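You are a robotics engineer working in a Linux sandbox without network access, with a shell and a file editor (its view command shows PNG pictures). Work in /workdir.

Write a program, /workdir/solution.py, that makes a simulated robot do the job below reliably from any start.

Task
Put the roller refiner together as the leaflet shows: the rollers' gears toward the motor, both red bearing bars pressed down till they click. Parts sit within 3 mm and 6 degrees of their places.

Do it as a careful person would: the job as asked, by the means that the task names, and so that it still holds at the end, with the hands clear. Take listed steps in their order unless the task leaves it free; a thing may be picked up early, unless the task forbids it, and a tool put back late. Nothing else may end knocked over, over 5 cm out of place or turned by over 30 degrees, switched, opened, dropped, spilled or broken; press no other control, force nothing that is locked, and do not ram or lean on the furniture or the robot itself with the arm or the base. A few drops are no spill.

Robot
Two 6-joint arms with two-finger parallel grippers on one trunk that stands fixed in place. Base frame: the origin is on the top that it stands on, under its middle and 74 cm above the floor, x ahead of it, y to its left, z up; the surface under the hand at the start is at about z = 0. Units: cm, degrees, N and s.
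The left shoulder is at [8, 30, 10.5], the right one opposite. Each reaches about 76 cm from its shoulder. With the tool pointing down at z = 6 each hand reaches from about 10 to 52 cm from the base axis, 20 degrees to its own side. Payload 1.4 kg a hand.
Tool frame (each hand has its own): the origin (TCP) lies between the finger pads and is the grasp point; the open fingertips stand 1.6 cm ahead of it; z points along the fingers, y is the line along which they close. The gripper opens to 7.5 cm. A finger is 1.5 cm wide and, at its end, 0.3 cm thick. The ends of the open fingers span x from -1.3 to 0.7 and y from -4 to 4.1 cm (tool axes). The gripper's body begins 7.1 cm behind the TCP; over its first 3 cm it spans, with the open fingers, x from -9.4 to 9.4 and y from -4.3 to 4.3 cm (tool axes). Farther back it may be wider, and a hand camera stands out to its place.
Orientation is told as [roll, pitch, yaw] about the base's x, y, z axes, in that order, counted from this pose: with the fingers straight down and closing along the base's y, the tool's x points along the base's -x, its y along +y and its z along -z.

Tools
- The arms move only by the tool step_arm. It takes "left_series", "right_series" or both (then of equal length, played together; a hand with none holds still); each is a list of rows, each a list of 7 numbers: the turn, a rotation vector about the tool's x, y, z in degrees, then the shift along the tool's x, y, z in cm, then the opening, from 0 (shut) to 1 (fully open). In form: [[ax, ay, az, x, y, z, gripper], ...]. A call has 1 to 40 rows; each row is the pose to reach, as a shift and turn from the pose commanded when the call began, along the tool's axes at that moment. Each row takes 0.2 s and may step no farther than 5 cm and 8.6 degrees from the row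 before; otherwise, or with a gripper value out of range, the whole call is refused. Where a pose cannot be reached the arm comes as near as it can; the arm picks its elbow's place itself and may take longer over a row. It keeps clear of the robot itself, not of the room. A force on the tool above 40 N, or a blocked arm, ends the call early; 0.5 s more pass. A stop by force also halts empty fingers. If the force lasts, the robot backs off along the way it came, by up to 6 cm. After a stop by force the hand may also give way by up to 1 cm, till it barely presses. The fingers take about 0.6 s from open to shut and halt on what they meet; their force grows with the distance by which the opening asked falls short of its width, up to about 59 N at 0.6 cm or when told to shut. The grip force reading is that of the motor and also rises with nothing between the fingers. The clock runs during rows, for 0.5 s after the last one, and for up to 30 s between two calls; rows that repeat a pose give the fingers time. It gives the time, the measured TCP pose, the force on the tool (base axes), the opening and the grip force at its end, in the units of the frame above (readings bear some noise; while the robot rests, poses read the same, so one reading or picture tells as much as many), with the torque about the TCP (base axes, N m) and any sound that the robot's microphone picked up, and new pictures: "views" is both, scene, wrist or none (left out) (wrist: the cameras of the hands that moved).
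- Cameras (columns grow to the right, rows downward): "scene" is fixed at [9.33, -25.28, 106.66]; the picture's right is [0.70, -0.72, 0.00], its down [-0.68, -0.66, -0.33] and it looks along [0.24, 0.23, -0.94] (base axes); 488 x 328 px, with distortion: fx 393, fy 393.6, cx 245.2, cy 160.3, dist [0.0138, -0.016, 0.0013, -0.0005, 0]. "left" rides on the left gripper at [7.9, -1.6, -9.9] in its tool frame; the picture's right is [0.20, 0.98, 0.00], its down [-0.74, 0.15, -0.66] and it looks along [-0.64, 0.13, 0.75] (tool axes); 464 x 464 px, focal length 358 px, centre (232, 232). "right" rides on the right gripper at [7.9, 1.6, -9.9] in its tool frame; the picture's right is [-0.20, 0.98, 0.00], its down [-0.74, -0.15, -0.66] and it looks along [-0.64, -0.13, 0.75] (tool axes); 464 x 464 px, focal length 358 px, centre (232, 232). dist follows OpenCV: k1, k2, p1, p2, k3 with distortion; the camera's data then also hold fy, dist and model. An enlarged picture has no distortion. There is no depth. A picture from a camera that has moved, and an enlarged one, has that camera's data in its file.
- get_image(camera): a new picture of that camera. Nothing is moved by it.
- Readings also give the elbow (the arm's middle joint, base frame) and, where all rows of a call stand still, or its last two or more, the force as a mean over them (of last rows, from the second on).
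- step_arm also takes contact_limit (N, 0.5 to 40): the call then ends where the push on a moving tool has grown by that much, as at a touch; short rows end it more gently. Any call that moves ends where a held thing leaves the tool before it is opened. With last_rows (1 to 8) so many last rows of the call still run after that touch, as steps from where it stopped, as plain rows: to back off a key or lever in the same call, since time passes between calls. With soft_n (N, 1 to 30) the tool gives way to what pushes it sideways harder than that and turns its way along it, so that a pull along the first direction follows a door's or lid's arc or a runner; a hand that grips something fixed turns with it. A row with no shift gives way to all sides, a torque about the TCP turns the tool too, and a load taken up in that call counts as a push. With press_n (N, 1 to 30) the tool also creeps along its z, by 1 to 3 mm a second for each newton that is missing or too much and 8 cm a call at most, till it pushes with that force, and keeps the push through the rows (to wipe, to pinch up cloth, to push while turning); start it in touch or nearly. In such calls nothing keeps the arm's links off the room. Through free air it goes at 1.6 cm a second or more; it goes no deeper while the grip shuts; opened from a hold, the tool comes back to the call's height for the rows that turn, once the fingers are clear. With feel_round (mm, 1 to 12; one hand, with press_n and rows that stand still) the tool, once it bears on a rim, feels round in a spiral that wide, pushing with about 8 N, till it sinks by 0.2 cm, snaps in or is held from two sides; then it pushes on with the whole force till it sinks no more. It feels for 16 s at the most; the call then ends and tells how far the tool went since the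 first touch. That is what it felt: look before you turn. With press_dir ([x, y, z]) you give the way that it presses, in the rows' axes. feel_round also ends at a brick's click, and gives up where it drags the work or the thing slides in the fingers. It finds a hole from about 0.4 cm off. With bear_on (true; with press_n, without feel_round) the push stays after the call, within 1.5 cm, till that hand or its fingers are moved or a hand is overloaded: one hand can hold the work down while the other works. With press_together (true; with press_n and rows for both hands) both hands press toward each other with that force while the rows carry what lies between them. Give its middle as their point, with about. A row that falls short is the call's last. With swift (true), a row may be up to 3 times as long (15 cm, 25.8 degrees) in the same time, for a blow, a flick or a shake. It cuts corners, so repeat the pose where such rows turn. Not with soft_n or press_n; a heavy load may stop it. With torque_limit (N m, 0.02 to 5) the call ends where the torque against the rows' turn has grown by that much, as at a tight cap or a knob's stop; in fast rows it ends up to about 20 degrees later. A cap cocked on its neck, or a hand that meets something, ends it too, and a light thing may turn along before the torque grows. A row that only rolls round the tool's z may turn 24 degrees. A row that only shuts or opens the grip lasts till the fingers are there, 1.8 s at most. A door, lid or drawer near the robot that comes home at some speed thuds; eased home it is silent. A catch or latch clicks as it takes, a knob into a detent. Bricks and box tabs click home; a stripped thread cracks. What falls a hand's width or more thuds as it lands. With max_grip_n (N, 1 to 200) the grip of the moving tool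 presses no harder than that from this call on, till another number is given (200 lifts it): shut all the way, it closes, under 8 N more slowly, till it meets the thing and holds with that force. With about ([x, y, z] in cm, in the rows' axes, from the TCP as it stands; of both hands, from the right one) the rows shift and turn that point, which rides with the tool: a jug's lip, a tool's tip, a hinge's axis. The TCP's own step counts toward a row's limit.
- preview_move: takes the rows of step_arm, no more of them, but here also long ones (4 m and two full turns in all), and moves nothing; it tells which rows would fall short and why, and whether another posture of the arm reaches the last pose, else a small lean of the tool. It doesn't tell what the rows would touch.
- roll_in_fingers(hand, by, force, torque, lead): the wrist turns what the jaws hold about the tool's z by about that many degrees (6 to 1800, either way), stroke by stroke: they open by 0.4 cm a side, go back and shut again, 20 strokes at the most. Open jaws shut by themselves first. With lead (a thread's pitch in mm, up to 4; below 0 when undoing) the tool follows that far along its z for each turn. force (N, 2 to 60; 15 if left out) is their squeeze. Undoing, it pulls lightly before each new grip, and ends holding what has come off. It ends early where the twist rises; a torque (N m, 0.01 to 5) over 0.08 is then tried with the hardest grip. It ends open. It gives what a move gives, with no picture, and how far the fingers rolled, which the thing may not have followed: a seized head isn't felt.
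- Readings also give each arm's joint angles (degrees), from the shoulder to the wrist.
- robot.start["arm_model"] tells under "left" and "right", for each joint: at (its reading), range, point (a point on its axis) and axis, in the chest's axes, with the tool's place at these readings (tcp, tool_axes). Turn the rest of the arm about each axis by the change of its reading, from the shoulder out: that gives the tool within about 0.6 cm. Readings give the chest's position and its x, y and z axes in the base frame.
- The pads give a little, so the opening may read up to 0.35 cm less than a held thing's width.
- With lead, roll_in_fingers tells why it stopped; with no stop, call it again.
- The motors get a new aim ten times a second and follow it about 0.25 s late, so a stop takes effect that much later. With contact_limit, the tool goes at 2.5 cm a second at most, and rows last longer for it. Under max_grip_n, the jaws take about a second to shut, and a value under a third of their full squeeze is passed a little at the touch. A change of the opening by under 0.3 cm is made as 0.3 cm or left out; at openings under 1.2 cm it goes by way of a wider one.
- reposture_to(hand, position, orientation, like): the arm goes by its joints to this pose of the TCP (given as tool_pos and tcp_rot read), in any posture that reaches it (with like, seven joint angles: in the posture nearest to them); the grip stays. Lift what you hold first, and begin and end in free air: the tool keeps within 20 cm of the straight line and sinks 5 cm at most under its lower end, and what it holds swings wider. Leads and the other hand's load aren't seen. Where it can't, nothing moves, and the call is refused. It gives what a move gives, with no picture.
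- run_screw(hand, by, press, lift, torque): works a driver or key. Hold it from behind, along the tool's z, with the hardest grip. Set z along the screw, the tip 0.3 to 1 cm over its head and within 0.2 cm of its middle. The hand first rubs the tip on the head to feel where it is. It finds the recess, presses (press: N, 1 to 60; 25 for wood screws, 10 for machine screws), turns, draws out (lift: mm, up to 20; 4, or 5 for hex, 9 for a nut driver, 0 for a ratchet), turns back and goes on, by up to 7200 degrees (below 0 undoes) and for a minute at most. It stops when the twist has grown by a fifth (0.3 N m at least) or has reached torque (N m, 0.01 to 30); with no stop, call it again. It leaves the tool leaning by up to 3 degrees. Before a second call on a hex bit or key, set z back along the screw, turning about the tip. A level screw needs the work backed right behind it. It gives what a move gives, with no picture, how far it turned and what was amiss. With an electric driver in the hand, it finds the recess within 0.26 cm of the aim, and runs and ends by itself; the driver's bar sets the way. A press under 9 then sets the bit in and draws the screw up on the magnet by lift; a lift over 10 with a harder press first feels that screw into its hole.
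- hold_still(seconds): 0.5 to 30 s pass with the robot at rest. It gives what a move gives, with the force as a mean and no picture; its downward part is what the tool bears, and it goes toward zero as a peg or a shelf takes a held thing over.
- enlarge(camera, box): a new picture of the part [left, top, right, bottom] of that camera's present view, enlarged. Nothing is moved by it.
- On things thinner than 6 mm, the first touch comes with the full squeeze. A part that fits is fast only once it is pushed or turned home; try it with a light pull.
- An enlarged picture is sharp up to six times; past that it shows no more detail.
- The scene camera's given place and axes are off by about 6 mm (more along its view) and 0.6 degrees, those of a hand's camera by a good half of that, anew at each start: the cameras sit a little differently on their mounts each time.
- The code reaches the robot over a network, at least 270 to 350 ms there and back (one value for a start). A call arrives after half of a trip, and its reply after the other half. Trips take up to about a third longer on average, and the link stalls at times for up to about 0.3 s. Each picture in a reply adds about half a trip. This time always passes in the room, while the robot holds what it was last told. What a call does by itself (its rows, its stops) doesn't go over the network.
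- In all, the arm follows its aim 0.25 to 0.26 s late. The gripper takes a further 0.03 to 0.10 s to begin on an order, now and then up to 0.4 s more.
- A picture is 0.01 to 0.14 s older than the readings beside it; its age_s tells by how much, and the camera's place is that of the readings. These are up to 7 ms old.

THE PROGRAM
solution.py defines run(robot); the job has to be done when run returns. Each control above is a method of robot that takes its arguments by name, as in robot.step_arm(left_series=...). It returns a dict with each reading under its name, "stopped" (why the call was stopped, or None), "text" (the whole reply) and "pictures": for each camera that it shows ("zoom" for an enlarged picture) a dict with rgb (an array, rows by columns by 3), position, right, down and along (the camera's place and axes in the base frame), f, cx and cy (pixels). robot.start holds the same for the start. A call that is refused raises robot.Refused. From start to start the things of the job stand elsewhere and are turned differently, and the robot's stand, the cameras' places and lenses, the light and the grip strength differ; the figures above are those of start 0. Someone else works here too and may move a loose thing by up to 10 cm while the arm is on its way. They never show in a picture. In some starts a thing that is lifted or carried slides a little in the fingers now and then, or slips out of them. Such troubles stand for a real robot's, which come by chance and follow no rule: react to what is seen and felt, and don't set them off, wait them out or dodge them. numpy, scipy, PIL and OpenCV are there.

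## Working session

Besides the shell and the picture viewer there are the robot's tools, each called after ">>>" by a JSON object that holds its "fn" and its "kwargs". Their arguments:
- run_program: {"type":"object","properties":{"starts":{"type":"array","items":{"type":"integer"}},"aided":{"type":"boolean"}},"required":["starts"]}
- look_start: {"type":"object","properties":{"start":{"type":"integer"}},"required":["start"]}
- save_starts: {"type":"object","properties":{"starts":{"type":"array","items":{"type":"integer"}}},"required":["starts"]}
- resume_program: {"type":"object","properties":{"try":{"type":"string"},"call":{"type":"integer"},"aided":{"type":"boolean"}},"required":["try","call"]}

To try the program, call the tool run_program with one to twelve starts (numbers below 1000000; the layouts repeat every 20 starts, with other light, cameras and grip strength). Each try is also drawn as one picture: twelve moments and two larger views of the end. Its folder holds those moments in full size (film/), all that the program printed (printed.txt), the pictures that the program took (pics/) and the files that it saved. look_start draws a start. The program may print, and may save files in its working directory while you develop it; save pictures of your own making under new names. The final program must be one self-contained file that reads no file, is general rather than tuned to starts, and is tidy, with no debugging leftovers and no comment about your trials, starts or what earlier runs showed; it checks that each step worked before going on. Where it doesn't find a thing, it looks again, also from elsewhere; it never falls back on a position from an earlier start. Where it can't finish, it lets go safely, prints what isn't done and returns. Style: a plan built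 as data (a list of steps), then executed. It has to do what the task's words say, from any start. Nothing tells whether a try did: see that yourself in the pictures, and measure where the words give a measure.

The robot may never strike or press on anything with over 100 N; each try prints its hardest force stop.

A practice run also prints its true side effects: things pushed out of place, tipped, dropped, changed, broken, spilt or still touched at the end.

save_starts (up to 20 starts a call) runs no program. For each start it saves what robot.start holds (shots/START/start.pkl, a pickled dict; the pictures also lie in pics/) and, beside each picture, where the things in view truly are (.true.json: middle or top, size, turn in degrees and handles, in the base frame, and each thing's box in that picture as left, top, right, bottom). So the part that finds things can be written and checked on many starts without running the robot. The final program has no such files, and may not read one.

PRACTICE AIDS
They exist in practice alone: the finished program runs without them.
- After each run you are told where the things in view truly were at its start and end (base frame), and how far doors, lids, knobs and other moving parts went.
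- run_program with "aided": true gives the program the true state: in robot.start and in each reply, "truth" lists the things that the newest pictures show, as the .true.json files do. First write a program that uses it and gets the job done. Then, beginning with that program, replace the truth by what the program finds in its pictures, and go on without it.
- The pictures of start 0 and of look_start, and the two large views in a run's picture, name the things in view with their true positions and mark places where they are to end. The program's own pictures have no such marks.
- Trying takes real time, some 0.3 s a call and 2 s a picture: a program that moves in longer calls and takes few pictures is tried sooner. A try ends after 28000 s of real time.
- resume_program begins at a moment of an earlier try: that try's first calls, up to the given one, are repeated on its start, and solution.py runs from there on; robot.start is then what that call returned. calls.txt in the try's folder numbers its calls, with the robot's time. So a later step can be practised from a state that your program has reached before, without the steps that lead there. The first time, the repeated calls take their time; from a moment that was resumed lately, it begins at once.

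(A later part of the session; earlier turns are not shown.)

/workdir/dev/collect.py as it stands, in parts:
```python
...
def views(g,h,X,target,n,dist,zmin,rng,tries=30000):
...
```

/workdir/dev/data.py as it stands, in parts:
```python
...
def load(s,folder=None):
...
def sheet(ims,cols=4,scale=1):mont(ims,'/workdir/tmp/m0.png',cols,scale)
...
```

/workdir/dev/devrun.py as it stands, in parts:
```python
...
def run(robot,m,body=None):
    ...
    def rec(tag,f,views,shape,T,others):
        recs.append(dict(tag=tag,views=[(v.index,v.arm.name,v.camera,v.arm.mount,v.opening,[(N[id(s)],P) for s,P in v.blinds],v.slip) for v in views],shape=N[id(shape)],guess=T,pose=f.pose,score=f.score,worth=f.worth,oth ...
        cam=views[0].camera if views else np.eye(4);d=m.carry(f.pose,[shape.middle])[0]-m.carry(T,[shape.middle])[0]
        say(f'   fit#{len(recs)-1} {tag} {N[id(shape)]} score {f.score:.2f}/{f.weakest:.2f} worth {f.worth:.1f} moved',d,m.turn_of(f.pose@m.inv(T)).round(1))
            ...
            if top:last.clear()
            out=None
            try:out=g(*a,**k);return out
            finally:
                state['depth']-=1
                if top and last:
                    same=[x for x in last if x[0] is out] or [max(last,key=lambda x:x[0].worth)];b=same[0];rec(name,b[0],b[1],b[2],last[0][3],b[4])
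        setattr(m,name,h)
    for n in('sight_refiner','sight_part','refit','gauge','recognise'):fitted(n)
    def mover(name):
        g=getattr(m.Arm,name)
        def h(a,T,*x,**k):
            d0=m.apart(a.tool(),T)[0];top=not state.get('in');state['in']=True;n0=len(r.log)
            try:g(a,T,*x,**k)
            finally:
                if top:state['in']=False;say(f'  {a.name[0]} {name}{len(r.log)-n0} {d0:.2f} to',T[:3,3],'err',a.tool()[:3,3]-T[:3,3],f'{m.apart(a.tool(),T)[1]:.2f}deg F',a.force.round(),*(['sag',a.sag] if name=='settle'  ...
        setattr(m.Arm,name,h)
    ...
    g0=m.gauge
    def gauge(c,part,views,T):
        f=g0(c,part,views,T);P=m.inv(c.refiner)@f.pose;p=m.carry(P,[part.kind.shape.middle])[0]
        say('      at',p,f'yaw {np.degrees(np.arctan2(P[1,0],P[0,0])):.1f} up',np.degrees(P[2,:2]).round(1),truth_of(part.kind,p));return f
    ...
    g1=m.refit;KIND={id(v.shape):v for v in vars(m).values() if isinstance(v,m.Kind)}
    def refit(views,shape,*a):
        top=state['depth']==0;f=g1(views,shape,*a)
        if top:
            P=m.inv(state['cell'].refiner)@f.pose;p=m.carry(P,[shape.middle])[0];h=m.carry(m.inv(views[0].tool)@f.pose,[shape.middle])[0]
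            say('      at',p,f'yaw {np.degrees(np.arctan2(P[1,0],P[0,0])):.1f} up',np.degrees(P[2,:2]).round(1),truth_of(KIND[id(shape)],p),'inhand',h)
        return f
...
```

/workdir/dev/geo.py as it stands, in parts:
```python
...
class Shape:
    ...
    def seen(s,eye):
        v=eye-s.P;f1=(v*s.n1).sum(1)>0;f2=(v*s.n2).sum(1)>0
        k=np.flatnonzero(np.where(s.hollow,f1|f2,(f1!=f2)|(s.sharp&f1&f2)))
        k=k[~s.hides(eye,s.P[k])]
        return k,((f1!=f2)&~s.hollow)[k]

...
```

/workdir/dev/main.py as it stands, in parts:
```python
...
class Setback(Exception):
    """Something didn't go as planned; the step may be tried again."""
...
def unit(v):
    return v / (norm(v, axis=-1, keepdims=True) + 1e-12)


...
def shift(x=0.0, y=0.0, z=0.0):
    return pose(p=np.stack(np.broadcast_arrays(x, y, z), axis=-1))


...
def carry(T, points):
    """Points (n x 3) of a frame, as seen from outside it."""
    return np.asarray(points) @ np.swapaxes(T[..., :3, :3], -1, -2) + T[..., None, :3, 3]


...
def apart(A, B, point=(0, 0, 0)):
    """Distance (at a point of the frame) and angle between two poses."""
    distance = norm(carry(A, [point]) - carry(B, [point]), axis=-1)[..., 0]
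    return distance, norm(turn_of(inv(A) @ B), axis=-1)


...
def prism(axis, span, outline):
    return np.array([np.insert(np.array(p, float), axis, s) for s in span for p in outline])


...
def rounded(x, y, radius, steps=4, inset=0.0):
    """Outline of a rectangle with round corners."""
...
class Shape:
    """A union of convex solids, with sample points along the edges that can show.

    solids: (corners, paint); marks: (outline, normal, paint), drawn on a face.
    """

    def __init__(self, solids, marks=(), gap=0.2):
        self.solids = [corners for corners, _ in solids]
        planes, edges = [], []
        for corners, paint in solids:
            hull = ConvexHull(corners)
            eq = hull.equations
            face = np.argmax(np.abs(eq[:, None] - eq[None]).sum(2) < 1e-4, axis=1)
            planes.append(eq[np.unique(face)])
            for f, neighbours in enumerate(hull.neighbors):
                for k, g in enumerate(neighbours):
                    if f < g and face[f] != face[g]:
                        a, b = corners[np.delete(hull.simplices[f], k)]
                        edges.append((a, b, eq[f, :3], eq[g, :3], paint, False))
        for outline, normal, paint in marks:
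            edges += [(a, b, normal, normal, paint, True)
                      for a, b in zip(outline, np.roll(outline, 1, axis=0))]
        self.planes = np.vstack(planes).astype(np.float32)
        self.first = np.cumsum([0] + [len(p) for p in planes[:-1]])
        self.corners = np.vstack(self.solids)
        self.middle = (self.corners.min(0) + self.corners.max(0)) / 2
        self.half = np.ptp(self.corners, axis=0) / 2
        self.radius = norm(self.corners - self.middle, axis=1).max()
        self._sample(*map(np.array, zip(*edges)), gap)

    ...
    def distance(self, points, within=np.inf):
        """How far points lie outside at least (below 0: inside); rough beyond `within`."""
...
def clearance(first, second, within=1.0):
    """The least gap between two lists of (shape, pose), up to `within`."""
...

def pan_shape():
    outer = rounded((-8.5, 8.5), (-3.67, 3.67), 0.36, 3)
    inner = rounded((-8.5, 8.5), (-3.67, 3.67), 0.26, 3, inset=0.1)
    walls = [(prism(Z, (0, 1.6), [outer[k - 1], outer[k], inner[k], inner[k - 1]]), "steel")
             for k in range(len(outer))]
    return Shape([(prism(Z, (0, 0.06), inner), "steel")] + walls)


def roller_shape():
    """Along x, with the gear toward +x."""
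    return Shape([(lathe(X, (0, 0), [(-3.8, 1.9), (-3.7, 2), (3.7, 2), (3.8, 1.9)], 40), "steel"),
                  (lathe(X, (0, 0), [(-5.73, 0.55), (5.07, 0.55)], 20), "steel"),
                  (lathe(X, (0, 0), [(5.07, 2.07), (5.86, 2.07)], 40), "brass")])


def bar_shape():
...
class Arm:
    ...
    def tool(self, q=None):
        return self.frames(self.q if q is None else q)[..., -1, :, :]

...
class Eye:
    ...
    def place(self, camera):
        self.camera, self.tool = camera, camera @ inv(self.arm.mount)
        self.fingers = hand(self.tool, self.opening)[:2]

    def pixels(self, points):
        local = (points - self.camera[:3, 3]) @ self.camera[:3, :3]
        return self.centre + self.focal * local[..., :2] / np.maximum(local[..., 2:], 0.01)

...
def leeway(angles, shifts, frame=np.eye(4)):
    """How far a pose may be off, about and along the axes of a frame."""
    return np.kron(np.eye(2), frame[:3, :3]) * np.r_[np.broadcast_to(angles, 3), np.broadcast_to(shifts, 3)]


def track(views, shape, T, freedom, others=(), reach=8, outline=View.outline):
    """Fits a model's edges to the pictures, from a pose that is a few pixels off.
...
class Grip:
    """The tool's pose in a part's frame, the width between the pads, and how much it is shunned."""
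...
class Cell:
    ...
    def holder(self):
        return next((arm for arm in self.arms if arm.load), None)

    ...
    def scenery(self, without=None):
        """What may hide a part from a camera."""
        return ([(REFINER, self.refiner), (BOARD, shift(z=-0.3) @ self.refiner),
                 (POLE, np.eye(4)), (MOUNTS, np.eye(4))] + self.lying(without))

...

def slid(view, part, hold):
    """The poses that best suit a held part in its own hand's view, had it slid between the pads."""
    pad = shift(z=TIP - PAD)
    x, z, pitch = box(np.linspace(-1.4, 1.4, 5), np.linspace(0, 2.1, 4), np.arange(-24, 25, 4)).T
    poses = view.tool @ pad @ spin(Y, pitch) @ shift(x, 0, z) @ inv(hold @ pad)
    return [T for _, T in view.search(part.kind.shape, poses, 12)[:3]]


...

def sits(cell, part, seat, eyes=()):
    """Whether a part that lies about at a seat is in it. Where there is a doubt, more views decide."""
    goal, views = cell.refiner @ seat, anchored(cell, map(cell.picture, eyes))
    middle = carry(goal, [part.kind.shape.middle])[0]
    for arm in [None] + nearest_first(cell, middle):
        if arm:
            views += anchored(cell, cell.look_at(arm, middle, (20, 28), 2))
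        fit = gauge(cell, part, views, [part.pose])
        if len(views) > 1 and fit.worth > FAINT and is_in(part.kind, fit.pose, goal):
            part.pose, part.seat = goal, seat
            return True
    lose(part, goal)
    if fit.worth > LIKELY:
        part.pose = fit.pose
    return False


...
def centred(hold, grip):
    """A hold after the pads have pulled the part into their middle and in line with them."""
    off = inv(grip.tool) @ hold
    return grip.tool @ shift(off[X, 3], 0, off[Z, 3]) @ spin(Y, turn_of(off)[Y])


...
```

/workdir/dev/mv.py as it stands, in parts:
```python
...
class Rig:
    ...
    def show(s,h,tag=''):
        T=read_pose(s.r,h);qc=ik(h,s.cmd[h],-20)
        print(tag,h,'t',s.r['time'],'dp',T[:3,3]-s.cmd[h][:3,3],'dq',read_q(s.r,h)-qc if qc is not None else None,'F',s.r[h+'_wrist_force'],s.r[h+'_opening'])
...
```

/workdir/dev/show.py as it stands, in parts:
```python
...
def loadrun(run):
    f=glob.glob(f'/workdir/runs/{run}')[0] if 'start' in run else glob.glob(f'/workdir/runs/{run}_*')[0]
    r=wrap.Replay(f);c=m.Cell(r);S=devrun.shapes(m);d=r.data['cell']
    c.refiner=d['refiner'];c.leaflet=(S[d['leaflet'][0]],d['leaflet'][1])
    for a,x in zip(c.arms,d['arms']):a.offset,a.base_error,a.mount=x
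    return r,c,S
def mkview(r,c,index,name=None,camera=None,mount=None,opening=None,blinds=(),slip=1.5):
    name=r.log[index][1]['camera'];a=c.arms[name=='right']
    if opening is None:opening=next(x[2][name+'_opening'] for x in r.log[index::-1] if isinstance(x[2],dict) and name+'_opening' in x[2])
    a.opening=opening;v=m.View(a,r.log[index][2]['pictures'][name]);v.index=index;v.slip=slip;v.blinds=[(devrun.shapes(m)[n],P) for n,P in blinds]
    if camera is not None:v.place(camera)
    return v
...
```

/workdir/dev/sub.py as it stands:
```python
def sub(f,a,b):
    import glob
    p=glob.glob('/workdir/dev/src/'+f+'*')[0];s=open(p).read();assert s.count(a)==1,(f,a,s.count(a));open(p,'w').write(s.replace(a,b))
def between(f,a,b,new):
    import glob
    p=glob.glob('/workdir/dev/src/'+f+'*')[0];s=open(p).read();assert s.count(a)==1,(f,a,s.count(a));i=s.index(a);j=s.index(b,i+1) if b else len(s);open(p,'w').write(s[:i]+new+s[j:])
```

```bash
cd /workdir; cat dev/src/80_skills.py dev/src/90_plan.py
```

```text
# ------------------------------------------------------------------ skills

HOVER = 2.6
SEARCH = [(0, 0), (0, 0), (0.2, 0), (-0.2, 0), (0, 0.2), (0, -0.2)]
CLICK_FORCES = (20, 27, 33)


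def close_in(cell, arm, part, T, grip):
    """Steers an open hand onto a part by its camera, from where it stands backed off, and shuts it."""
    arm.way_out, lying, views, others = arm.tool(), part.pose is not None, [], cell.scenery(part)
    for tolerance in (0.25, 0.1):
        views.append(cell.picture(arm))
        views[-1].give *= 0.4
        fit = sight_part(views, part, T, others)
        distance, angle = apart(T, fit.pose, grip.tool[:3, 3])
        if fit.worth < (FAINT if distance < 0.7 else LIKELY):
            lose(part, T)
            raise Setback(f"the {part.kind.name} isn't where it was")
        T = fit.pose
        if lying:
            part.pose = T
            if distance > 1.2 or angle > 8:
                raise Setback(f"the {part.kind.name} lies a little differently")
        arm.settle(T @ grip.tool @ shift(z=-HOVER), tolerance)
    arm.approach(T @ grip.tool)
    opening, hold = arm.jaws, inv(T) @ arm.tool()
    arm.set_jaws(0)
    view = cell.picture(arm)
    fit = refit([view], part.kind.shape, [view.tool @ inv(centred(hold, grip))], others)
    if not arm.grips(grip.width) or fit.worth < FAINT:
        arm.set_jaws(opening)
        raise Setback(f"the fingers didn't close on the {part.kind.name} as they should")
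    arm.load, arm.hold = part, Grip(inv(fit.pose) @ view.tool, grip.width)
    part.pose, part.seat, part.tries = None, None, 0


def centred(hold, grip):
    """A hold after the pads have pulled the part into their middle and in line with them."""
    off = inv(grip.tool) @ hold
    return grip.tool @ shift(off[X, 3], 0, off[Z, 3]) @ spin(Y, turn_of(off)[Y])


def check_hold(cell, arm):
    """Looks whether the load has slid in the fingers."""
    view, part = cell.picture(arm), arm.load
    if not arm.grips(arm.hold.width):
        raise Setback(f"the {part.kind.name} has slipped")
    guesses = [view.tool @ inv(arm.hold.tool)] + slid(view, part, arm.hold.tool)
    fit = refit([view], part.kind.shape, guesses, cell.scenery())
    if fit.worth > FAINT:
        arm.hold = Grip(inv(fit.pose) @ view.tool, arm.hold.width)


def pick_up(cell, pick):
    part, arm, grip, stance = pick.part, pick.arm, pick.grip, pick.site.stance(pick.arm, pick.grip)
    cell.park(cell.other(arm))
    arm.jaws, part.pose = stance.opening, stance.pose
    cell.shunned[arm, grip] += 1
    cell.travel(arm, arm.solve(back_off(part.pose @ grip.tool)))
    close_in(cell, arm, part, part.pose, grip)
    cell.shunned[arm, grip] -= 1
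    arm.way_out = shift(z=pick.site.lift) @ arm.tool()
    arm.withdraw()
    check_hold(cell, arm)


def hand_over(cell, giver, meeting):
    """Passes a part to the other hand."""
    part, taker, grip = giver.load, cell.other(giver), Grip(meeting.tool, meeting.grip.width)
    cell.park(taker)
    cell.shunned[taker, meeting.grip] += 1
    cell.travel(giver, meeting.posture)
    check_hold(cell, giver)
    T, taker.jaws = giver.tool() @ inv(giver.hold.tool), openings(grip)[0]
    cell.travel(taker, taker.solve(T @ grip.tool @ shift(z=-MEETING_BACK)))
    close_in(cell, taker, part, T, grip)
    cell.shunned[taker, meeting.grip] -= 1
    giver.load, giver.way_out, taker.way_out = None, giver.tool() @ shift(z=-MEETING_BACK), None
    giver.relax()
    giver.set_jaws(openings(giver.hold)[0])
    giver.withdraw()
    cell.park(giver)
    check_hold(cell, taker)


class Insertion:
    """Lowers a held part onto its seat, gate by gate, as the cameras of both arms see it."""

    def __init__(self, cell, arm, site):
        self.cell, self.arm, self.part, self.kind, self.lift = cell, arm, arm.load, arm.load.kind, site.lift
        self.stance, self.hold = site.stance(arm, arm.hold), arm.hold.tool
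        self.seat, self.eyes, self.worth = shift(z=-0.2) @ self.stance.pose, [arm], np.inf

    def tool_at(self, height, aside=(0, 0)):
        return shift(*aside, height) @ self.seat @ self.hold

    def measure(self):
        """The part's pose. The hold is reckoned from it, which takes in what the arm reads wrongly."""
        cell, arm = self.cell, self.arm
        views = anchored(cell, map(cell.picture, self.eyes))
        T, own = arm.tool() @ inv(self.hold), [view for view in views if view.arm is arm]
        fit = gauge(cell, self.part, views, [T] + [view.tool @ inv(arm.hold.tool) for view in own])
        if own and fit.worth < 0.8 * self.worth:
            fit = gauge(cell, self.part, views, [fit.pose] + slid(own[0], self.part, arm.hold.tool)[::-1])
        if fit.worth < FAINT:
            if self.worth == np.inf:
                raise Setback(f"the {self.kind.name} isn't seen well over the refiner")
            return T
        self.hold, self.worth, before = inv(fit.pose) @ arm.tool(), fit.worth, arm.hold
        for view in own:
            arm.hold = Grip(inv(fit.pose) @ view.tool, before.width)
        if (np.array(apart(before.tool, arm.hold.tool)) > (1, 7)).any():
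            raise Setback(f"the {self.kind.name} has slid in the fingers")
        return fit.pose

    def offsets(self, tool):
        """How far the part's corners are from where a pose of the tool would have them."""
        corners = carry(inv(self.hold), self.kind.shape.corners)
        return carry(self.arm.tool(), corners) - carry(tool, corners)

    def line_up(self, height, aside):
        for _ in range(3):
            self.measure()
            off = np.abs(self.offsets(self.tool_at(height, aside)) * (1, 1, 0.4)).max()
            if off > 0.1:
                self.arm.settle(self.tool_at(height, aside), 0.06)
            if off < 0.4:
                return

    def lower(self, high, low, aside):
        """Lines the part up and goes down in short steps; tells whether nothing held it up."""
        self.line_up(high, aside)
        self.arm.way_out = self.tool_at(self.lift)
        for height in np.linspace(high, low, int((high - low) / 1.1) + 2)[1:]:
            self.arm.approach(self.tool_at(height, aside))
            if self.offsets(self.tool_at(height))[:, Z].max() > 0.5:
                return False
        return True

    def pass_gate(self, high, low):
        """Gets from one height to the next; where the part is held up, tries a little to the side."""
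        for aside in SEARCH:
            if self.lower(high, low, aside):
                return
            self.arm.approach(self.tool_at(high))
        raise Setback(f"the {self.kind.name} doesn't go in")

    def land(self, high):
        """Sets the part down from the last gate; where it drifts off the middle, tries against the drift."""
        for aside in SEARCH:
            for share in (0.6, 0.7, 0.8, 1):
                self.lower(high, -0.3, aside)
                T = self.measure()
                beside, above, _ = seat_error(self.kind, T, self.seat)
                if is_in(self.kind, T, self.seat) and beside < share * self.kind.play[0]:
                    return
                self.arm.approach(self.tool_at(high))
                if above > self.kind.play[1]:
                    break
                aside = aside - 0.6 * np.clip((T - self.seat)[:2, 3], -0.3, 0.3)
        raise Setback(f"the {self.kind.name} doesn't go in")

    def run(self):
        cell, arm, gates = self.cell, self.arm, self.kind.gates
        cell.park(cell.other(arm))
        cell.travel(arm, arm.solve(self.tool_at(self.lift)))
        arm.settle(self.tool_at(self.lift), 0.3)
        way = [self.tool_at(gates[0]), self.tool_at(self.lift), self.tool_at(0), back_off(self.tool_at(0))]
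        self.eyes += cell.watch(arm, np.array(way), self.kind.shape, shift(z=gates[0]) @ self.seat)
        for high, low in zip((self.lift, *gates), gates):
            self.pass_gate(high, low)
        self.land(gates[-1])


def let_go(arm, T, opening):
    """Leaves the load at the pose where it rests, and backs out."""
    arm.load.pose, arm.load, arm.way_out = T, None, back_off(arm.tool())
    arm.relax()
    arm.set_jaws(opening)
    arm.withdraw()


def set_down(cell):
    """Lays what a hand holds on a free spot."""
    arm = cell.holder()
    if arm:
        site = free_site(cell, arm)
        if site is None:
            raise Setback(f"there is no free spot for the {arm.load.kind.name}")
        stance = site.stance(arm, arm.hold)
        cell.park(cell.other(arm))
        arm.way_out = None
        cell.travel(arm, arm.solve(shift(z=site.lift) @ stance.pose @ arm.hold.tool))
        check_hold(cell, arm)
        arm.way_out = arm.tool()
        arm.approach(shift(z=-0.2) @ stance.pose @ arm.hold.tool)
        let_go(arm, stance.pose, stance.opening)


def recover(cell):
    """Brings the arms into free air, and notes a part that has left the fingers."""
    for arm in cell.arms:
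        if arm.load and arm.opening < max(arm.hold.width - 0.45, 0.08):
            lose(arm.load, arm.tool() @ inv(arm.hold.tool))
            arm.load = None
        arm.relax()
        if not arm.load and arm.jaws == 0:
            arm.set_jaws(arm.opening + 1.5)
        arm.withdraw()
        arm.resync(arm.q)


def fetch(cell, parts, seat):
    """Picks up the one of some parts that is easiest to bring to a seat."""
    pick = min((plan_pick(cell, part, seat) for part in parts), key=lambda pick: pick.cost)
    if pick.arm is None:
        for part in parts:
            lose(part, part.pose)
        raise Setback(f"there is no way to grip the {parts[0].kind.name}")
    pick_up(cell, pick)


def seat_load(cell, seat):
    """Sets the held part into its seat, with the other hand if that one does it better."""
    arm = cell.holder()
    part, site, meeting = arm.load, seat_site(cell, arm.load, seat), Meeting()
    if site.stance(arm, arm.hold).cost > HAND_OVER_COST + 12:
        meeting = plan_meeting(cell, arm, arm.hold, part.kind, site.options(cell.other(arm), part.kind.grips))
    if meeting.cost < site.stance(arm, arm.hold).cost:
        hand_over(cell, arm, meeting)
        arm = cell.other(arm)
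    part.tries += 1
    if site.stance(arm, arm.hold).pose is None or part.tries > 3:
        set_down(cell)
        raise Setback(f"the {part.kind.name} needs a new grip")
    insertion = Insertion(cell, arm, site)
    insertion.run()
    let_go(arm, insertion.seat, insertion.stance.opening)
    if not sits(cell, part, seat, insertion.eyes):
        raise Setback(f"the {part.kind.name} doesn't sit right")


def fit_part(cell, kind, seat):
    """Gets a part of that kind into a seat, unless one is there already."""
    if cell.seated(seat):
        return
    if not cell.holder():
        parts = [part for part in cell.parts if part.kind is kind and part.seat is None]
        for part in parts:
            find(cell, part)
        parts = [part for part in parts if part.pose is not None]
        for part in parts:
            if (seat_error(kind, part.pose, cell.refiner @ seat) < (1, 1, 10)).all() and sits(cell, part, seat):
                return
        if not parts or any(part.pose is None for part in parts):
            raise Setback(f"the {kind.name} isn't to be seen")
        fetch(cell, parts, seat)
    seat_load(cell, seat)


def click_bar(cell, seat):
    """Presses on the middle of a bar with shut fingertips, harder each time, till it clicks."""
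    fit_part(cell, BAR, seat)
    bar = cell.seated(seat)
    site = Site(cell, bar, bar.pose)
    options = [(cost, arm, grip) for arm in cell.arms for cost, grip in site.options(arm, PRESSES)]
    if not options:
        raise Setback("there is no way to press the bar")
    _, arm, grip = min(options, key=lambda option: option[0])
    tool, clicks = site.stance(arm, grip).pose @ grip.tool, arm.clicks
    cell.shunned[arm, grip] += 1
    cell.park(cell.other(arm))
    arm.jaws = 0
    cell.travel(arm, arm.solve(back_off(tool)))
    arm.way_out = arm.tool()
    arm.settle(shift(z=0.5) @ tool, 0.2)
    for view in anchored(cell, [cell.picture(arm)]):
        tool = arm.tool() @ inv(view.tool) @ tool
    arm.settle(shift(z=0.3) @ tool, 0.1)
    arm.approach(shift(z=-0.7) @ tool)
    arm.relax()
    for force in CLICK_FORCES:
        if arm.clicks == clicks:
            arm.push(force)
    arm.withdraw()
    if arm.clicks == clicks:
        bars = sum(part.kind is BAR and part.seat is not None for part in cell.parts)
        if not sits(cell, bar, seat, [arm]) or sum(arm.clicks for arm in cell.arms) < bars:
            raise Setback("the bar hasn't clicked")


def clear_hands(cell):
    for arm in cell.arms:
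        cell.park(arm)


# -------------------------------------------------------------------- plan

ACROSS = spin(Z, 90)
BACK_BAR, FRONT_BAR = (shift(x=x, z=WALL_TOP) @ ACROSS for x in (WALL_X, -WALL_X))
PLAN = [
    ("look over the table", survey, ()),
    ("set the pan between the walls", fit_part, (PAN, shift(z=1.3) @ ACROSS)),
    ("lay a roller into the slots on the chute's side", fit_part, (ROLLER, shift(y=-SLOT_PITCH, z=5.6))),
    ("lay a roller into the middle slots", fit_part, (ROLLER, shift(z=5.6))),
    ("lay a roller into the last slots", fit_part, (ROLLER, shift(y=SLOT_PITCH, z=5.6))),
    ("set a bar on the motor's wall", fit_part, (BAR, BACK_BAR)),
    ("press that bar till it clicks", click_bar, (BACK_BAR,)),
    ("set a bar on the front wall", fit_part, (BAR, FRONT_BAR)),
    ("press that bar till it clicks", click_bar, (FRONT_BAR,)),
    ("set the hopper on the tall pins", fit_part, (HOPPER, shift(y=SLOT_PITCH / 2, z=7.75) @ ACROSS)),
    ("set the chute on the low pins", fit_part, (CHUTE, shift(y=-9.2, z=4.6) @ inv(ACROSS))),
    ("take the hands away", clear_hands, ()),
]
ATTEMPTS = 10


def carry_out(cell, action, arguments):
    """Does a step, trying again after each setback; tells whether it is done."""
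    for attempt in range(ATTEMPTS):
        try:
            if attempt:
                recover(cell)
            action(cell, *arguments)
            return True
        except (Setback, cell.robot.Refused) as setback:
            print("  setback:", setback)
    return False


def run(robot):
    cell = Cell(robot)
    for k, (text, action, arguments) in enumerate(PLAN):
        print("Step:", text)
        if not carry_out(cell, action, arguments):
            for action in (recover, set_down, clear_hands):
                carry_out(cell, action, ())
            print("Not done:", "; ".join(step[0] for step in PLAN[k:]))
            return
    print("The refiner is put together.")
```

```bash
cd /workdir; cat tmp/t45.py; cat tmp/t46.py; cat tmp/t48.py; cat dev/sub.py; cat tmp/t43.py; nproc; free -g; ls runs | tr '\n' ' '; du -sh runs; df -h . | tail -1
```

```text
# benchmark: redo anchoring + gauge on the recorded insertions. usage: t45.py tag kinds runs...
from show import *
import gc,importlib
NAMES={'ROLLER':'refiner roller','BAR':'bearing bar','HOPPER':'feed hopper','PAN':'drip pan','CHUTE':'take-off chute'}
def cases(run,kinds):
    r,c,S=loadrun(run);R=None;recs=r.data['recs'];anch={};done=set()
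    R=[t for t in r.log[0][2]['truth']+[t for x in r.log[1:80] if isinstance(x[2],dict) for t in x[2].get('truth',[])] if t['name']=='roller refiner'][0]
    Tr=m.shift(*R['centre'][:2])@m.spin(2,R['yaw']+90)@m.shift(-3.1,.6,.9)
    for i,x in enumerate(recs):
        if x['tag'] in('sight_refiner','sight') and x['shape']=='REFINER':anch[x['views'][0][0]]=x
        if x['tag']=='gauge' and x['shape'] in kinds:
            idx=tuple(v[0] for v in x['views'])
            if idx in done:continue
            done.add(idx);final=[y for y in recs[i:i+2] if y['tag']=='gauge' and y['views'][0][0]==idx[0]][-1]
            ks=[k for k in sorted(anch) if idx[-1]-1<=k<=idx[-1]+1 and (k in idx or anch[k]['worth']<5.5)] if len(idx)<3 else idx
            ks=sorted(set(ks)|set(idx))
            P=[t for k in ks for t in r.log[k][2].get('truth',[]) if t['name']==NAMES[x['shape']]]
            if not P:continue
            kind=getattr(m,x['shape']);mid=lambda T:m.carry(m.inv(c.refiner)@T,[kind.shape.middle])[0]
            true=min((m.carry(m.inv(Tr),[t['centre']])[0] for t in P),key=lambda p:m.norm(p-mid(x['guess'])))
            yield r,c,S,i,x,final,ks,anch,kind,mid,true
def anchor(r,c,S,ks,anch):
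    V=[]
    for k in ks:
        a=anch[k]['views'][0];v=mkview(r,c,k,opening=a[4],blinds=a[5]);O=[(S[n],P) for n,P in anch[k]['others']]
        c.lying=lambda without=None:O
        V+=m.anchored(c,[v])
    return V
if __name__=='__main__':
  out=[]
  for run in sys.argv[3:]:
    for r,c,S,i,x,final,ks,anch,kind,mid,true in cases(run,sys.argv[2].split(',')):
        V=anchor(r,c,S,ks,anch);O=[(S[n],P) for n,P in x['others']];c.scenery=lambda p=None:O
        f=m.gauge(c,m.Part(kind),V,[x['guess']])
        out.append((run,i,x['shape'],mid(x['guess'])-true,mid(final['pose'])-true,final['worth'],mid(f.pose)-true,f.worth))
    gc.collect()
  pickle.dump(out,open(f'tmp/bench_{sys.argv[1]}.pkl','wb'))
import pickle,sys,numpy as np
np.set_printoptions(precision=2,suppress=True,linewidth=200)
out=[o for t in sys.argv[1].split(',') for o in pickle.load(open(f'/workdir/tmp/bench_{t}.pkl','rb'))];thr=float(sys.argv[2])
for k in sorted({o[2] for o in out}):
    L=[o for o in out if o[2]==k]
    for name,j in(('old',4),('new',6)):
        E=np.array([o[j] for o in L]);e=np.linalg.norm((E-np.median(E,0))[:,:2],axis=1)
        print(k,name,len(L),'median',np.median(E,0),'xy pct50/80/95',np.percentile(e,[50,80,95]),'>0.3:',(e>.3).sum(),'worth',np.median([o[j+1] for o in L]).round(1))
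for o in out:
    if np.linalg.norm(o[6][:2])>thr:print(o[0],o[1],o[2],'guess',o[3],'old',o[4],f'{o[5]:.1f}','new',o[6],f'{o[7]:.1f}')
# collect good pan fits (two-view, near truth) -> tmp/pangood.pkl as (view, pose, others)
from t45 import *
G=[]
for run in sys.argv[1:]:
    for r,c,S,i,x,final,ks,anch,kind,mid,true in cases(run,['PAN']):
        V=anchor(r,c,S,ks,anch);O=[(S[n],P) for n,P in x['others']];c.scenery=lambda p=None:O
        e=mid(x['guess'])-true
        f=m.track(V,kind.shape,m.shift(*-e)@x['guess'],m.leeway(2.5,.1),O,10)
        if m.norm(mid(f.pose)-true)<.15 and f.worth>7:
            for v in V:
                o=v.outline(kind.shape,f.seen[v],O,5000)
                if len(o.weight)<5:continue
                at,st=v.edges_near(o,6,.8);loc=m.carry(m.inv(f.seen[v]),o.points);eye=m.carry(m.inv(f.seen[v]),[v.camera[:3,3]])[0]
                prof=m.sample(v.log.mean(2),o.pixels[:,None]+np.arange(-8,8.1,.5)[:,None]*o.normals[:,None])
                rate=v.rates(o,np.zeros(3))[:,3:]@f.seen[v][:3,:3]
                G.append(dict(run=run,i=i,k=v.index,loc=loc,eye=eye,at=at,st=st,w=o.weight,rim=o.rim,prof=prof,rate=rate,camera=v.camera,pose=f.seen[v]))
    gc.collect()
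pickle.dump(G,open('tmp/pangood.pkl','wb'));print(len(G))
def sub(f,a,b):
    import glob
    p=glob.glob('/workdir/dev/src/'+f+'*')[0];s=open(p).read();assert s.count(a)==1,(f,a,s.count(a));open(p,'w').write(s.replace(a,b))
def between(f,a,b,new):
    import glob
    p=glob.glob('/workdir/dev/src/'+f+'*')[0];s=open(p).read();assert s.count(a)==1,(f,a,s.count(a));i=s.index(a);j=s.index(b,i+1) if b else len(s);open(p,'w').write(s[:i]+new+s[j:])
from data import *
import os
r=wrap.Replay(sys.argv[1])
try:m.run(r)
except wrap.Diverged as e:print('diverged',e,len(r.log))
2
               total        used        free      shared  buff/cache   available
Mem:               3           0           2           0           1           3
Swap:              0           0           0
002_start15 003_start2 004_start2 005_start0 006_start0 007_start15 008_start15 009_start9 010_start15 011_start0 011_start1 012_start10 012_start2 012_start3 012_start4 012_start5 012_start6 012_start7 012_start8 012_start9 013_start11 013_start12 013_start13 013_start14 013_start15 013_start16 013_start17 013_start18 013_start19 014_start0 015_start0 015_start1 015_start2 016_start0 016_start1 016_start2 017_start0 017_start20 017_start40 018_start0 018_start100 018_start20 018_start40 018_start60 018_start80 019_start0 019_start2 019_start4 020_start0 020_start2 020_start3 021_start0 021_start2 021_start3 022_start120 022_start121 022_start124 022_start125 022_start128 022_start131 022_start132 022_start133 022_start134 022_start135 022_start137 022_start138 023_start1 023_start2 023_start3 023_start4 024_start140 024_start141 024_start146 024_start147 024_start149 024_start150 024_start155 024_start156 024_start158 024_start159 025_start140 025_start141 025_start146 025_start147 025_start149 025_start150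 025_start155 025_start156 025_start158 025_start159 5.2G	runs
/dev/vda        252G  7.0G   75G   9% /
```

```bash
cd /workdir; PYTHONPATH=dev python3 - <<'E'
from sub import *
between('65','def refit(','def slid(','''def pinch(view, shape, T):
    """From 0 to 1: how well a part at a pose suits the shut fingers, which touch it but aren't in it."""
    pads = box([0], (-view.opening / 2, view.opening / 2), np.linspace(-1, TIP, 10))
    loose = shape.distance(carry(inv(T) @ view.tool, pads)).reshape(2, -1).min(1).max()
    sunk = -clearance(view.fingers, [(shape, T)], 0)
    return np.clip(2 - max(loose, sunk) / 0.4, 0.1, 1)


def refit(views, shape, guesses, others, holder=None):
    """Fits a part near the first guess; a looser fit counts only where the views clearly favour it."""
    near = track(views, shape, guesses[0], leeway(0.8, 0.12), others, 6)
    loose = [track(views, shape, T, leeway(2.5, 0.35), others, 14) for T in guesses]
    for fit, view in itertools.product([near] + loose, views):
        if view.arm is holder and fit.seen:
            fit.credit = pinch(view, shape, fit.seen[view])
    far = max(loose, key=lambda fit: fit.worth)
    return far if far.worth > near.worth + 0.5 else near


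''')
between('65','def gauge(','def sits(','''def gauge(cell, part, views, guesses, depths=(-0.5, 0.5)):
    """The fit of a part on or over the refiner, from poses of which the last is unsure along the first view."""
    if not views:
        return Fit(guesses[0])
    ray = unit(guesses[-1][:3, 3] - views[0].camera[:3, 3])
    guesses = guesses + [shift(*depth * ray) @ guesses[-1] for depth in depths]
    return refit(views, part.kind.shape, guesses, cell.scenery(part), cell.holder())


''')
sub('80','''[view.tool @ inv(centred(hold, grip))], others)''','''[view.tool @ inv(centred(hold, grip))], others, arm)''')
sub('80','''fit = refit([view], part.kind.shape, guesses, cell.scenery())''','''fit = refit([view], part.kind.shape, guesses, cell.scenery(), arm)''')
between('80','''        T, own = arm.tool() @ inv(self.hold), [view''','''        if (np.array(apart(before.tool''','''        T, own = arm.tool() @ inv(self.hold), views[0]
        fit = gauge(cell, self.part, views, [T, own.tool @ inv(arm.hold.tool)])
        if fit.worth < 0.8 * self.worth:
            guesses = [fit.pose] + slid(own, self.part, arm.hold.tool)[::-1]
            fit = gauge(cell, self.part, views, guesses, (-1.5, -1, -0.5, 0.5, 1, 1.5))
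        if fit.worth < FAINT:
            if self.worth == np.inf:
                raise Setback(f"the {self.kind.name} isn't seen well over the refiner")
            return T
        self.hold, self.worth, before = inv(fit.pose) @ arm.tool(), fit.worth, arm.hold
        arm.hold = Grip(inv(fit.seen[own]) @ own.tool, before.width)
''')
E
sed -i "s/,v.slip) for v in views\]/,None) for v in views]/; s/for n in('sight_refiner','sight_part','refit','gauge','recognise')/for n in('sight_refiner','sight_part','refit','gauge','recognise','sight')/; s/def gauge(c,part,views,T):/def gauge(c,part,views,T,*x):/; s/f=g0(c,part,views,T);/f=g0(c,part,views,T,*x);/" dev/devrun.py; cat dev/show.py; cat tmp/t49.py
```

```text
"""show.py RUN [ids or a:b] [scale] [cols]: overlays of recorded fits -> tmp/m0.png"""
from data import *
import devrun,glob
def loadrun(run):
    f=glob.glob(f'/workdir/runs/{run}')[0] if 'start' in run else glob.glob(f'/workdir/runs/{run}_*')[0]
    r=wrap.Replay(f);c=m.Cell(r);S=devrun.shapes(m);d=r.data['cell']
    c.refiner=d['refiner'];c.leaflet=(S[d['leaflet'][0]],d['leaflet'][1])
    for a,x in zip(c.arms,d['arms']):a.offset,a.base_error,a.mount=x
    return r,c,S
def mkview(r,c,index,name=None,camera=None,mount=None,opening=None,blinds=(),slip=1.5):
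    name=r.log[index][1]['camera'];a=c.arms[name=='right']
    if opening is None:opening=next(x[2][name+'_opening'] for x in r.log[index::-1] if isinstance(x[2],dict) and name+'_opening' in x[2])
    a.opening=opening;v=m.View(a,r.log[index][2]['pictures'][name]);v.index=index;v.slip=slip;v.blinds=[(devrun.shapes(m)[n],P) for n,P in blinds]
    if camera is not None:v.place(camera)
    return v
def getrec(r,c,S,i):
    x=r.data['recs'][i];return [mkview(r,c,*v) for v in x['views']],S[x['shape']],x['guess'],x['pose'],[(S[n],P) for n,P in x['others']],x
if __name__=='__main__':
    r,c,S=loadrun(sys.argv[1]);ids=[]
    for t in sys.argv[2].split(','):
        ids+=list(range(*map(int,t.split(':')))) if ':' in t else [int(t)]
    sc=float(sys.argv[3]) if len(sys.argv)>3 else 1.2;ims=[];by={}
    for i in ids:
        if i>=len(r.data['recs']):break
        V,sh,G,P,O,x=getrec(r,c,S,i)
        for v in V[:2]:by.setdefault(v.index,[]).append((v,sh,P,O,i,x))
    for k,L in by.items():
        v=L[0][0];im=cv2.resize(v.rgb,None,fx=sc,fy=sc,interpolation=cv2.INTER_CUBIC)
        for j,(v,sh,P,O,i,x) in enumerate(L):
            col=[(255,255,0),(0,255,255),(255,0,255)][j%3]
            for p in (v.outline(sh,P,O,1200).pixels+.5)*sc-.5:cv2.circle(im,tuple((p*16).round().astype(int)),8,col,-1,cv2.LINE_AA,4)
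            cv2.putText(im,f"#{i} [{k}] {x['shape']} {x['score']:.2f}",(4,int(440*sc)-18*j),0,.5,col,1,cv2.LINE_AA)
        ims.append(Image.fromarray(im))
    sheet(ims,int(sys.argv[4]) if len(sys.argv)>4 else min(3,len(ims)))
from data import *
G=pickle.load(open('tmp/pangood.pkl','rb'))
import collections
C=collections.defaultdict(list)
for g in G:
    x,y,z=g['loc'].T;eye=g['eye']
    for j in range(len(x)):
        dx,dy=8.5-abs(x[j]),3.67-abs(y[j]);corner=dx<.45 and dy<.45;d=min(dx,dy)
        out=np.array([np.sign(x[j]),0,0]) if dx<dy else np.array([0,np.sign(y[j]),0]);facing=(eye-g['loc'][j])@out>0
        lev='top' if z[j]>1.59 else 'bottom' if z[j]<.07 else 'vert'
        key=(lev,'corner' if corner else 'inner' if d>.05 else 'outer','near' if facing else 'far','rim' if g['rim'][j] else '')
        found=[m.match(g['at'][j:j+1],g['st'][j:j+1],np.array([a]),s) for a,s in((0,.7),(-3.5,.7),(3.5,.7),(0,2))]
        s=np.sign(g['rate'][j]@(out+[0,0,1e-3])) if lev=='vert' else np.sign(g['rate'][j,2])
        C[key].append((g['w'][j],found[0][1][0],(found[1][1][0]+found[2][1][0])/2,found[3][0][0]*s,found[3][1][0],abs(g['rate'][j,2]),m.norm(g['rate'][j])))
for k in sorted(C):
    A=np.array(C[k]);w=A[:,0]
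    if w.sum()/len(G)>2:print(k,f'len {w.sum()/len(G):.0f} found {np.average(A[:,1],weights=w):.2f} aside {np.average(A[:,2],weights=w):.2f} offset(px, +up) {np.average(A[:,3],weights=w*A[:,4]):.2f} px/cm z {np.average(A[:,5],weights=w):.0f} all {np.average(A[:,6],weights=w):.0f}')
```

```bash
cd /workdir; ./py tmp/t49.py; cat > tmp/t50.py <<'E'
from show import *
G=pickle.load(open('tmp/pangood.pkl','rb'))
ims=[];seen=set()
for g in G[::9]:
    if len(ims)>=6:break
    r,c,S=loadrun(g['run']);v=mkview(r,c,g['k']);v.place(g['camera'])
    p=v.pixels(m.carry(g['pose'],g['loc']));x0,y0=np.clip(p.mean(0)-110,0,244).astype(int)
    ims.append(Image.fromarray(cv2.resize(v.rgb[y0:y0+220,x0:x0+220],None,fx=2.3,fy=2.3,interpolation=cv2.INTER_CUBIC)))
sheet(ims,3)
E
./py tmp/t50.py
```

```text
('bottom', 'corner', 'far', '') len 3 found 0.45 aside 0.24 offset(px, +up) -0.08 px/cm z 9 all 12
('bottom', 'corner', 'far', 'rim') len 3 found 0.37 aside 0.16 offset(px, +up) 0.60 px/cm z 5 all 34
('bottom', 'corner', 'near', 'rim') len 8 found 0.31 aside 0.18 offset(px, +up) 0.75 px/cm z 16 all 27
('bottom', 'inner', 'far', '') len 211 found 0.57 aside 0.40 offset(px, +up) 0.19 px/cm z 11 all 18
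('bottom', 'outer', 'near', 'rim') len 164 found 0.42 aside 0.20 offset(px, +up) 0.63 px/cm z 17 all 28
('top', 'corner', 'far', '') len 7 found 0.62 aside 0.24 offset(px, +up) 0.36 px/cm z 8 all 22
('top', 'corner', 'far', 'rim') len 8 found 0.57 aside 0.20 offset(px, +up) -0.31 px/cm z 8 all 19
('top', 'corner', 'near', '') len 9 found 0.55 aside 0.24 offset(px, +up) 0.14 px/cm z 18 all 27
('top', 'corner', 'near', 'rim') len 7 found 0.48 aside 0.20 offset(px, +up) -0.59 px/cm z 17 all 26
('top', 'inner', 'far', '') len 219 found 0.60 aside 0.21 offset(px, +up) 0.30 px/cm z 12 all 19
('top', 'inner', 'near', 'rim') len 168 found 0.48 aside 0.27 offset(px, +up) -0.92 px/cm z 19 all 28
('top', 'outer', 'far', 'rim') len 215 found 0.61 aside 0.24 offset(px, +up) -0.36 px/cm z 12 all 19
('top', 'outer', 'near', '') len 166 found 0.60 aside 0.24 offset(px, +up) 0.05 px/cm z 19 all 28
('vert', 'corner', 'far', '') len 75 found 0.40 aside 0.25 offset(px, +up) -0.07 px/cm z 0 all 15
('vert', 'corner', 'far', 'rim') len 51 found 0.54 aside 0.17 offset(px, +up) -0.30 px/cm z 0 all 32
('vert', 'corner', 'near', '') len 58 found 0.25 aside 0.20 offset(px, +up) 0.63 px/cm z 0 all 26
('vert', 'corner', 'near', 'rim') len 76 found 0.32 aside 0.19 offset(px, +up) 0.40 px/cm z 0 all 23
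```

View /workdir/tmp/m0.png

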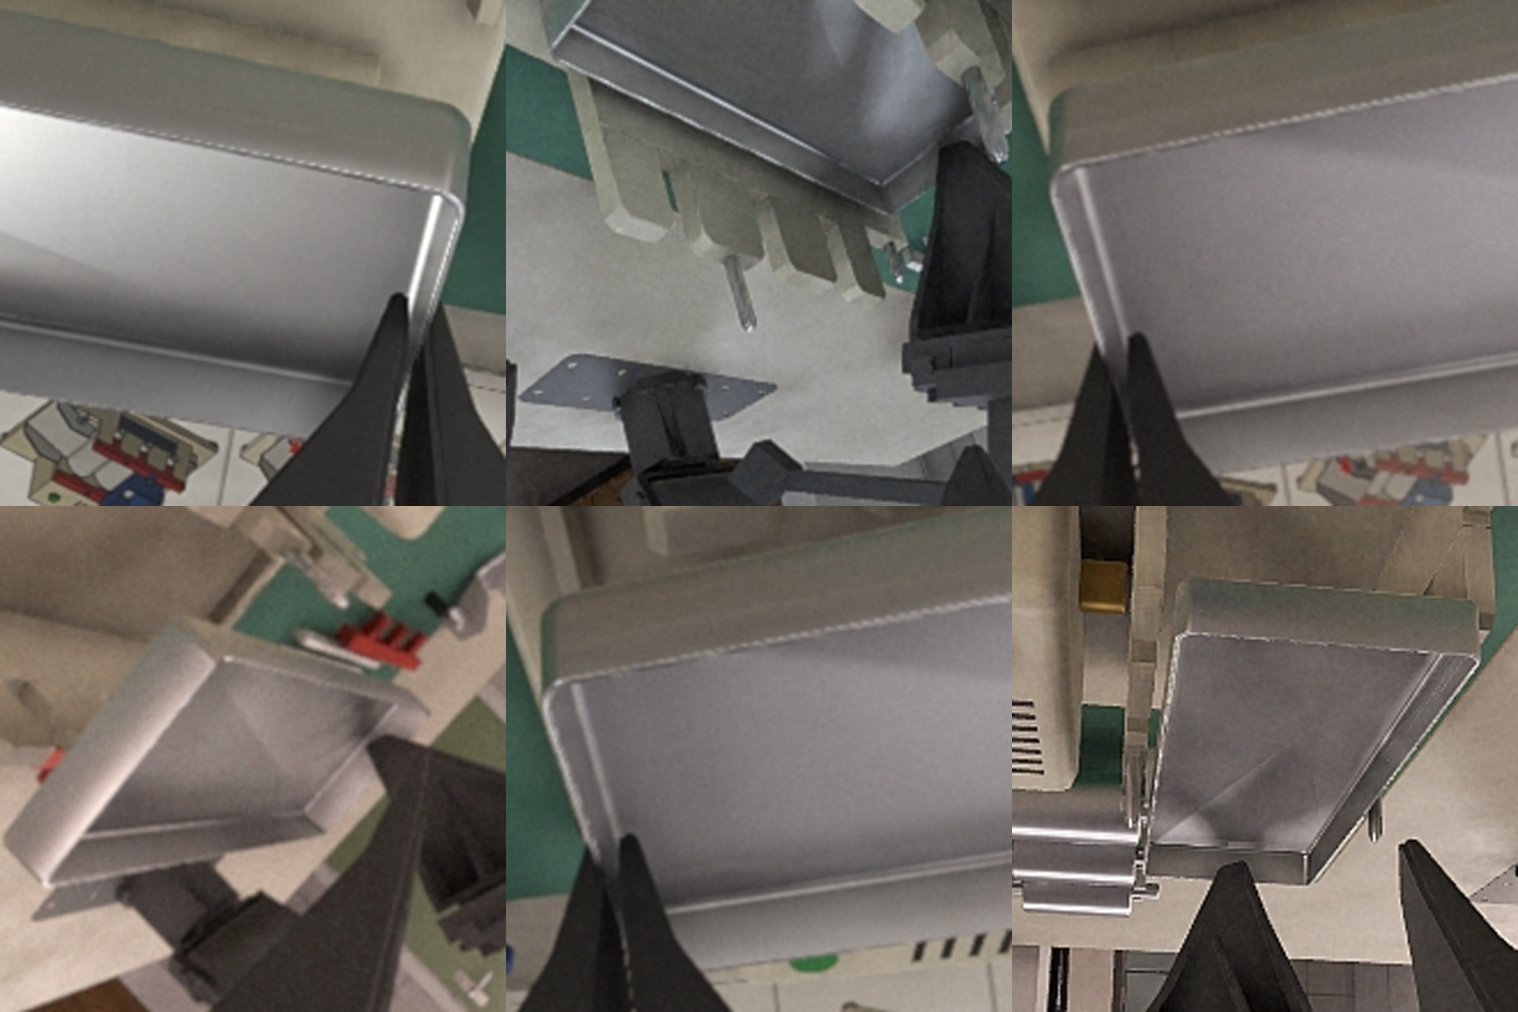

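```bash
cd /workdir; RUNS=$(python3 -c "
import pickle
print(' '.join(sorted({o[0] for o in pickle.load(open('tmp/bench_a.pkl','rb'))})))"); RUNS2=$(python3 -c "
import pickle
print(' '.join(sorted({o[0] for o in pickle.load(open('tmp/bench_b.pkl','rb'))})))"); echo $RUNS; echo $RUNS2
PYTHONPATH=dev python3 - <<'E'
from sub import *
between('20','def pan_shape():','def roller_shape','''def pan_shape():
    """Of its thin, rounded sheet only the rim and the floor's edges show."""
    def outline(inset, steps):
        return rounded((-8.5, 8.5), (-3.67, 3.67), 0.4 - inset, steps, inset)

    outer, inner = outline(0, 2), outline(0.1, 2)
    walls = [(prism(Z, (0, 1.6), [outer[k - 1], outer[k], inner[k], inner[k - 1]]), None)
             for k in range(len(outer))]
    marks = [(prism(Z, [z], outline(inset, 4)), (0, 0, up), "steel")
             for z, inset in ((1.61, 0.04), (0.03, 0.02)) for up in (-1, 1)]
    marks.append((prism(Z, [0.08], outline(0.12, 4)), (0, 0, 1), "steel"))
    return Shape([(prism(Z, (0, 0.06), inner), None)] + walls, marks)


''')
sub('10','if f < g and face[f] != face[g]:','if paint and f < g and face[f] != face[g]:')
sub('10','''    solids: (corners, paint); marks: (outline, normal, paint), drawn on a face.
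''','''    solids: (corners, paint), where a solid without paint shows no edges;
    marks: (outline, normal, paint), drawn on a face.
''')
E
./py -c "import main as m; print(len(m.PAN.shape.points))"
(time ./py tmp/t45.py c PAN $RUNS) 2>&1 | tail -3 & (sleep 3; ./py tmp/t45.py d PAN $RUNS2) ; wait; ./py tmp/t46.py a,b 9; ./py tmp/t46.py c,d 0.3
```

```text
025_start140 025_start141 025_start146 025_start147 025_start149 025_start150 025_start155 025_start156 025_start158 025_start159
022_start124 022_start131 022_start133 022_start134 022_start135 022_start137 022_start138
1200
real	0m44.507s
user	0m42.722s
sys	0m0.729s
PAN old 151 median [ 0.02 -0.02 -0.  ] xy pct50/80/95 [0.1  0.36 1.42] >0.3: 35 worth 7.5
PAN new 151 median [ 0.02 -0.02  0.  ] xy pct50/80/95 [0.09 0.27 1.41] >0.3: 29 worth 7.8
PAN old 151 median [ 0.02 -0.02 -0.  ] xy pct50/80/95 [0.1  0.36 1.42] >0.3: 35 worth 7.5
PAN new 151 median [ 0.04 -0.03  0.  ] xy pct50/80/95 [0.1  0.17 1.25] >0.3: 22 worth 8.0
025_start140 44 PAN guess [ 0.23  0.45 -0.34] old [0.18 0.19 0.08] 8.1 new [-0.07  0.41 -0.15] 10.9
025_start146 59 PAN guess [ 1.57 -0.4  -2.11] old [ 0.95 -0.27 -1.22] 4.2 new [ 1.43 -0.25 -2.1 ] 5.1
025_start146 63 PAN guess [ 1.07 -0.39 -1.11] old [ 0.96 -0.19 -1.18] 4.2 new [ 1.19 -0.47 -1.35] 4.7
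025_start146 66 PAN guess [ 0.88 -0.22 -1.31] old [ 0.9  -0.36 -1.11] 3.6 new [ 1.12 -0.41 -1.51] 4.5
025_start146 69 PAN guess [ 0.99 -0.28 -1.29] old [ 0.37 -0.25 -1.6 ] 4.9 new [ 0.94 -0.31 -1.23] 3.3
025_start146 72 PAN guess [ 0.29 -0.2  -1.59] old [ 0.82 -0.22 -1.34] 3.6 new [ 0.8  -0.34 -1.59] 4.4
025_start146 79 PAN guess [ 1.68 -0.13 -2.26] old [ 1.44 -0.31 -1.68] 5.2 new [ 1.75 -0.09 -2.22] 3.5
025_start146 82 PAN guess [ 1.27 -0.4  -1.97] old [ 1.33 -0.46 -1.83] 3.8 new [ 1.22 -0.33 -1.86] 3.9
025_start146 86 PAN guess [ 1.2  -0.44 -1.84] old [ 1.23 -0.47 -1.72] 3.8 new [ 1.16 -0.35 -1.76] 4.2
025_start146 90 PAN guess [ 1.19 -0.37 -1.95] old [ 1.32 -0.45 -1.84] 2.9 new [ 1.15 -0.32 -1.74] 3.0
025_start146 94 PAN guess [ 1.18 -0.36 -1.87] old [ 1.54 -0.42 -2.08] 2.9 new [ 1.1  -0.31 -1.73] 4.2
025_start146 98 PAN guess [ 1.23 -0.41 -1.96] old [ 1.83 -0.59 -2.21] 4.3 new [ 1.12 -0.32 -1.73] 3.9
025_start146 102 PAN guess [ 1.79 -0.61 -2.02] old [ 1.7  -0.55 -2.09] 3.9 new [ 1.68 -0.54 -2.1 ] 3.5
025_start146 105 PAN guess [ 1.84 -0.59 -1.95] old [ 1.61 -0.48 -1.98] 4.2 new [ 1.61 -0.47 -2.  ] 3.3
025_start146 108 PAN guess [ 1.83 -0.59 -2.03] old [ 1.83 -0.59 -2.06] 3.6 new [ 1.26 -0.39 -1.72] 4.2
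025_start146 111 PAN guess [ 1.85 -0.54 -1.84] old [ 1.59 -0.56 -1.75] 3.4 new [ 1.72 -0.56 -1.9 ] 2.4
025_start146 115 PAN guess [ 1.89 -0.55 -1.86] old [ 0.79 -0.38 -1.1 ] 3.9 new [ 1.32 -0.43 -1.78] 4.0
025_start155 69 PAN guess [ 0.82  0.14 -0.01] old [ 0.91  0.03 -0.05] 7.1 new [ 0.34 -0.03  0.02] 10.9
025_start155 76 PAN guess [ 1.14  0.18 -0.24] old [ 1.17 -0.15 -0.16] 9.7 new [ 0.38 -0.07 -0.09] 10.8
025_start155 79 PAN guess [ 1.23 -0.28 -0.19] old [ 1.42  0.09 -0.23] 7.0 new [ 0.77 -0.63 -0.36] 10.0
025_start155 83 PAN guess [ 1.46  0.15 -0.16] old [1.19 0.09 0.03] 8.0 new [ 1.72  0.08 -0.16] 6.1
025_start155 86 PAN guess [1.02 0.13 0.06] old [ 1.28  0.04 -0.22] 6.4 new [ 0.87 -0.06 -0.04] 3.9
022_start131 64 PAN guess [ 0.2   0.   -0.18] old [-0.15  0.03  0.1 ] 6.1 new [ 0.56 -0.06 -0.16] 6.1
```

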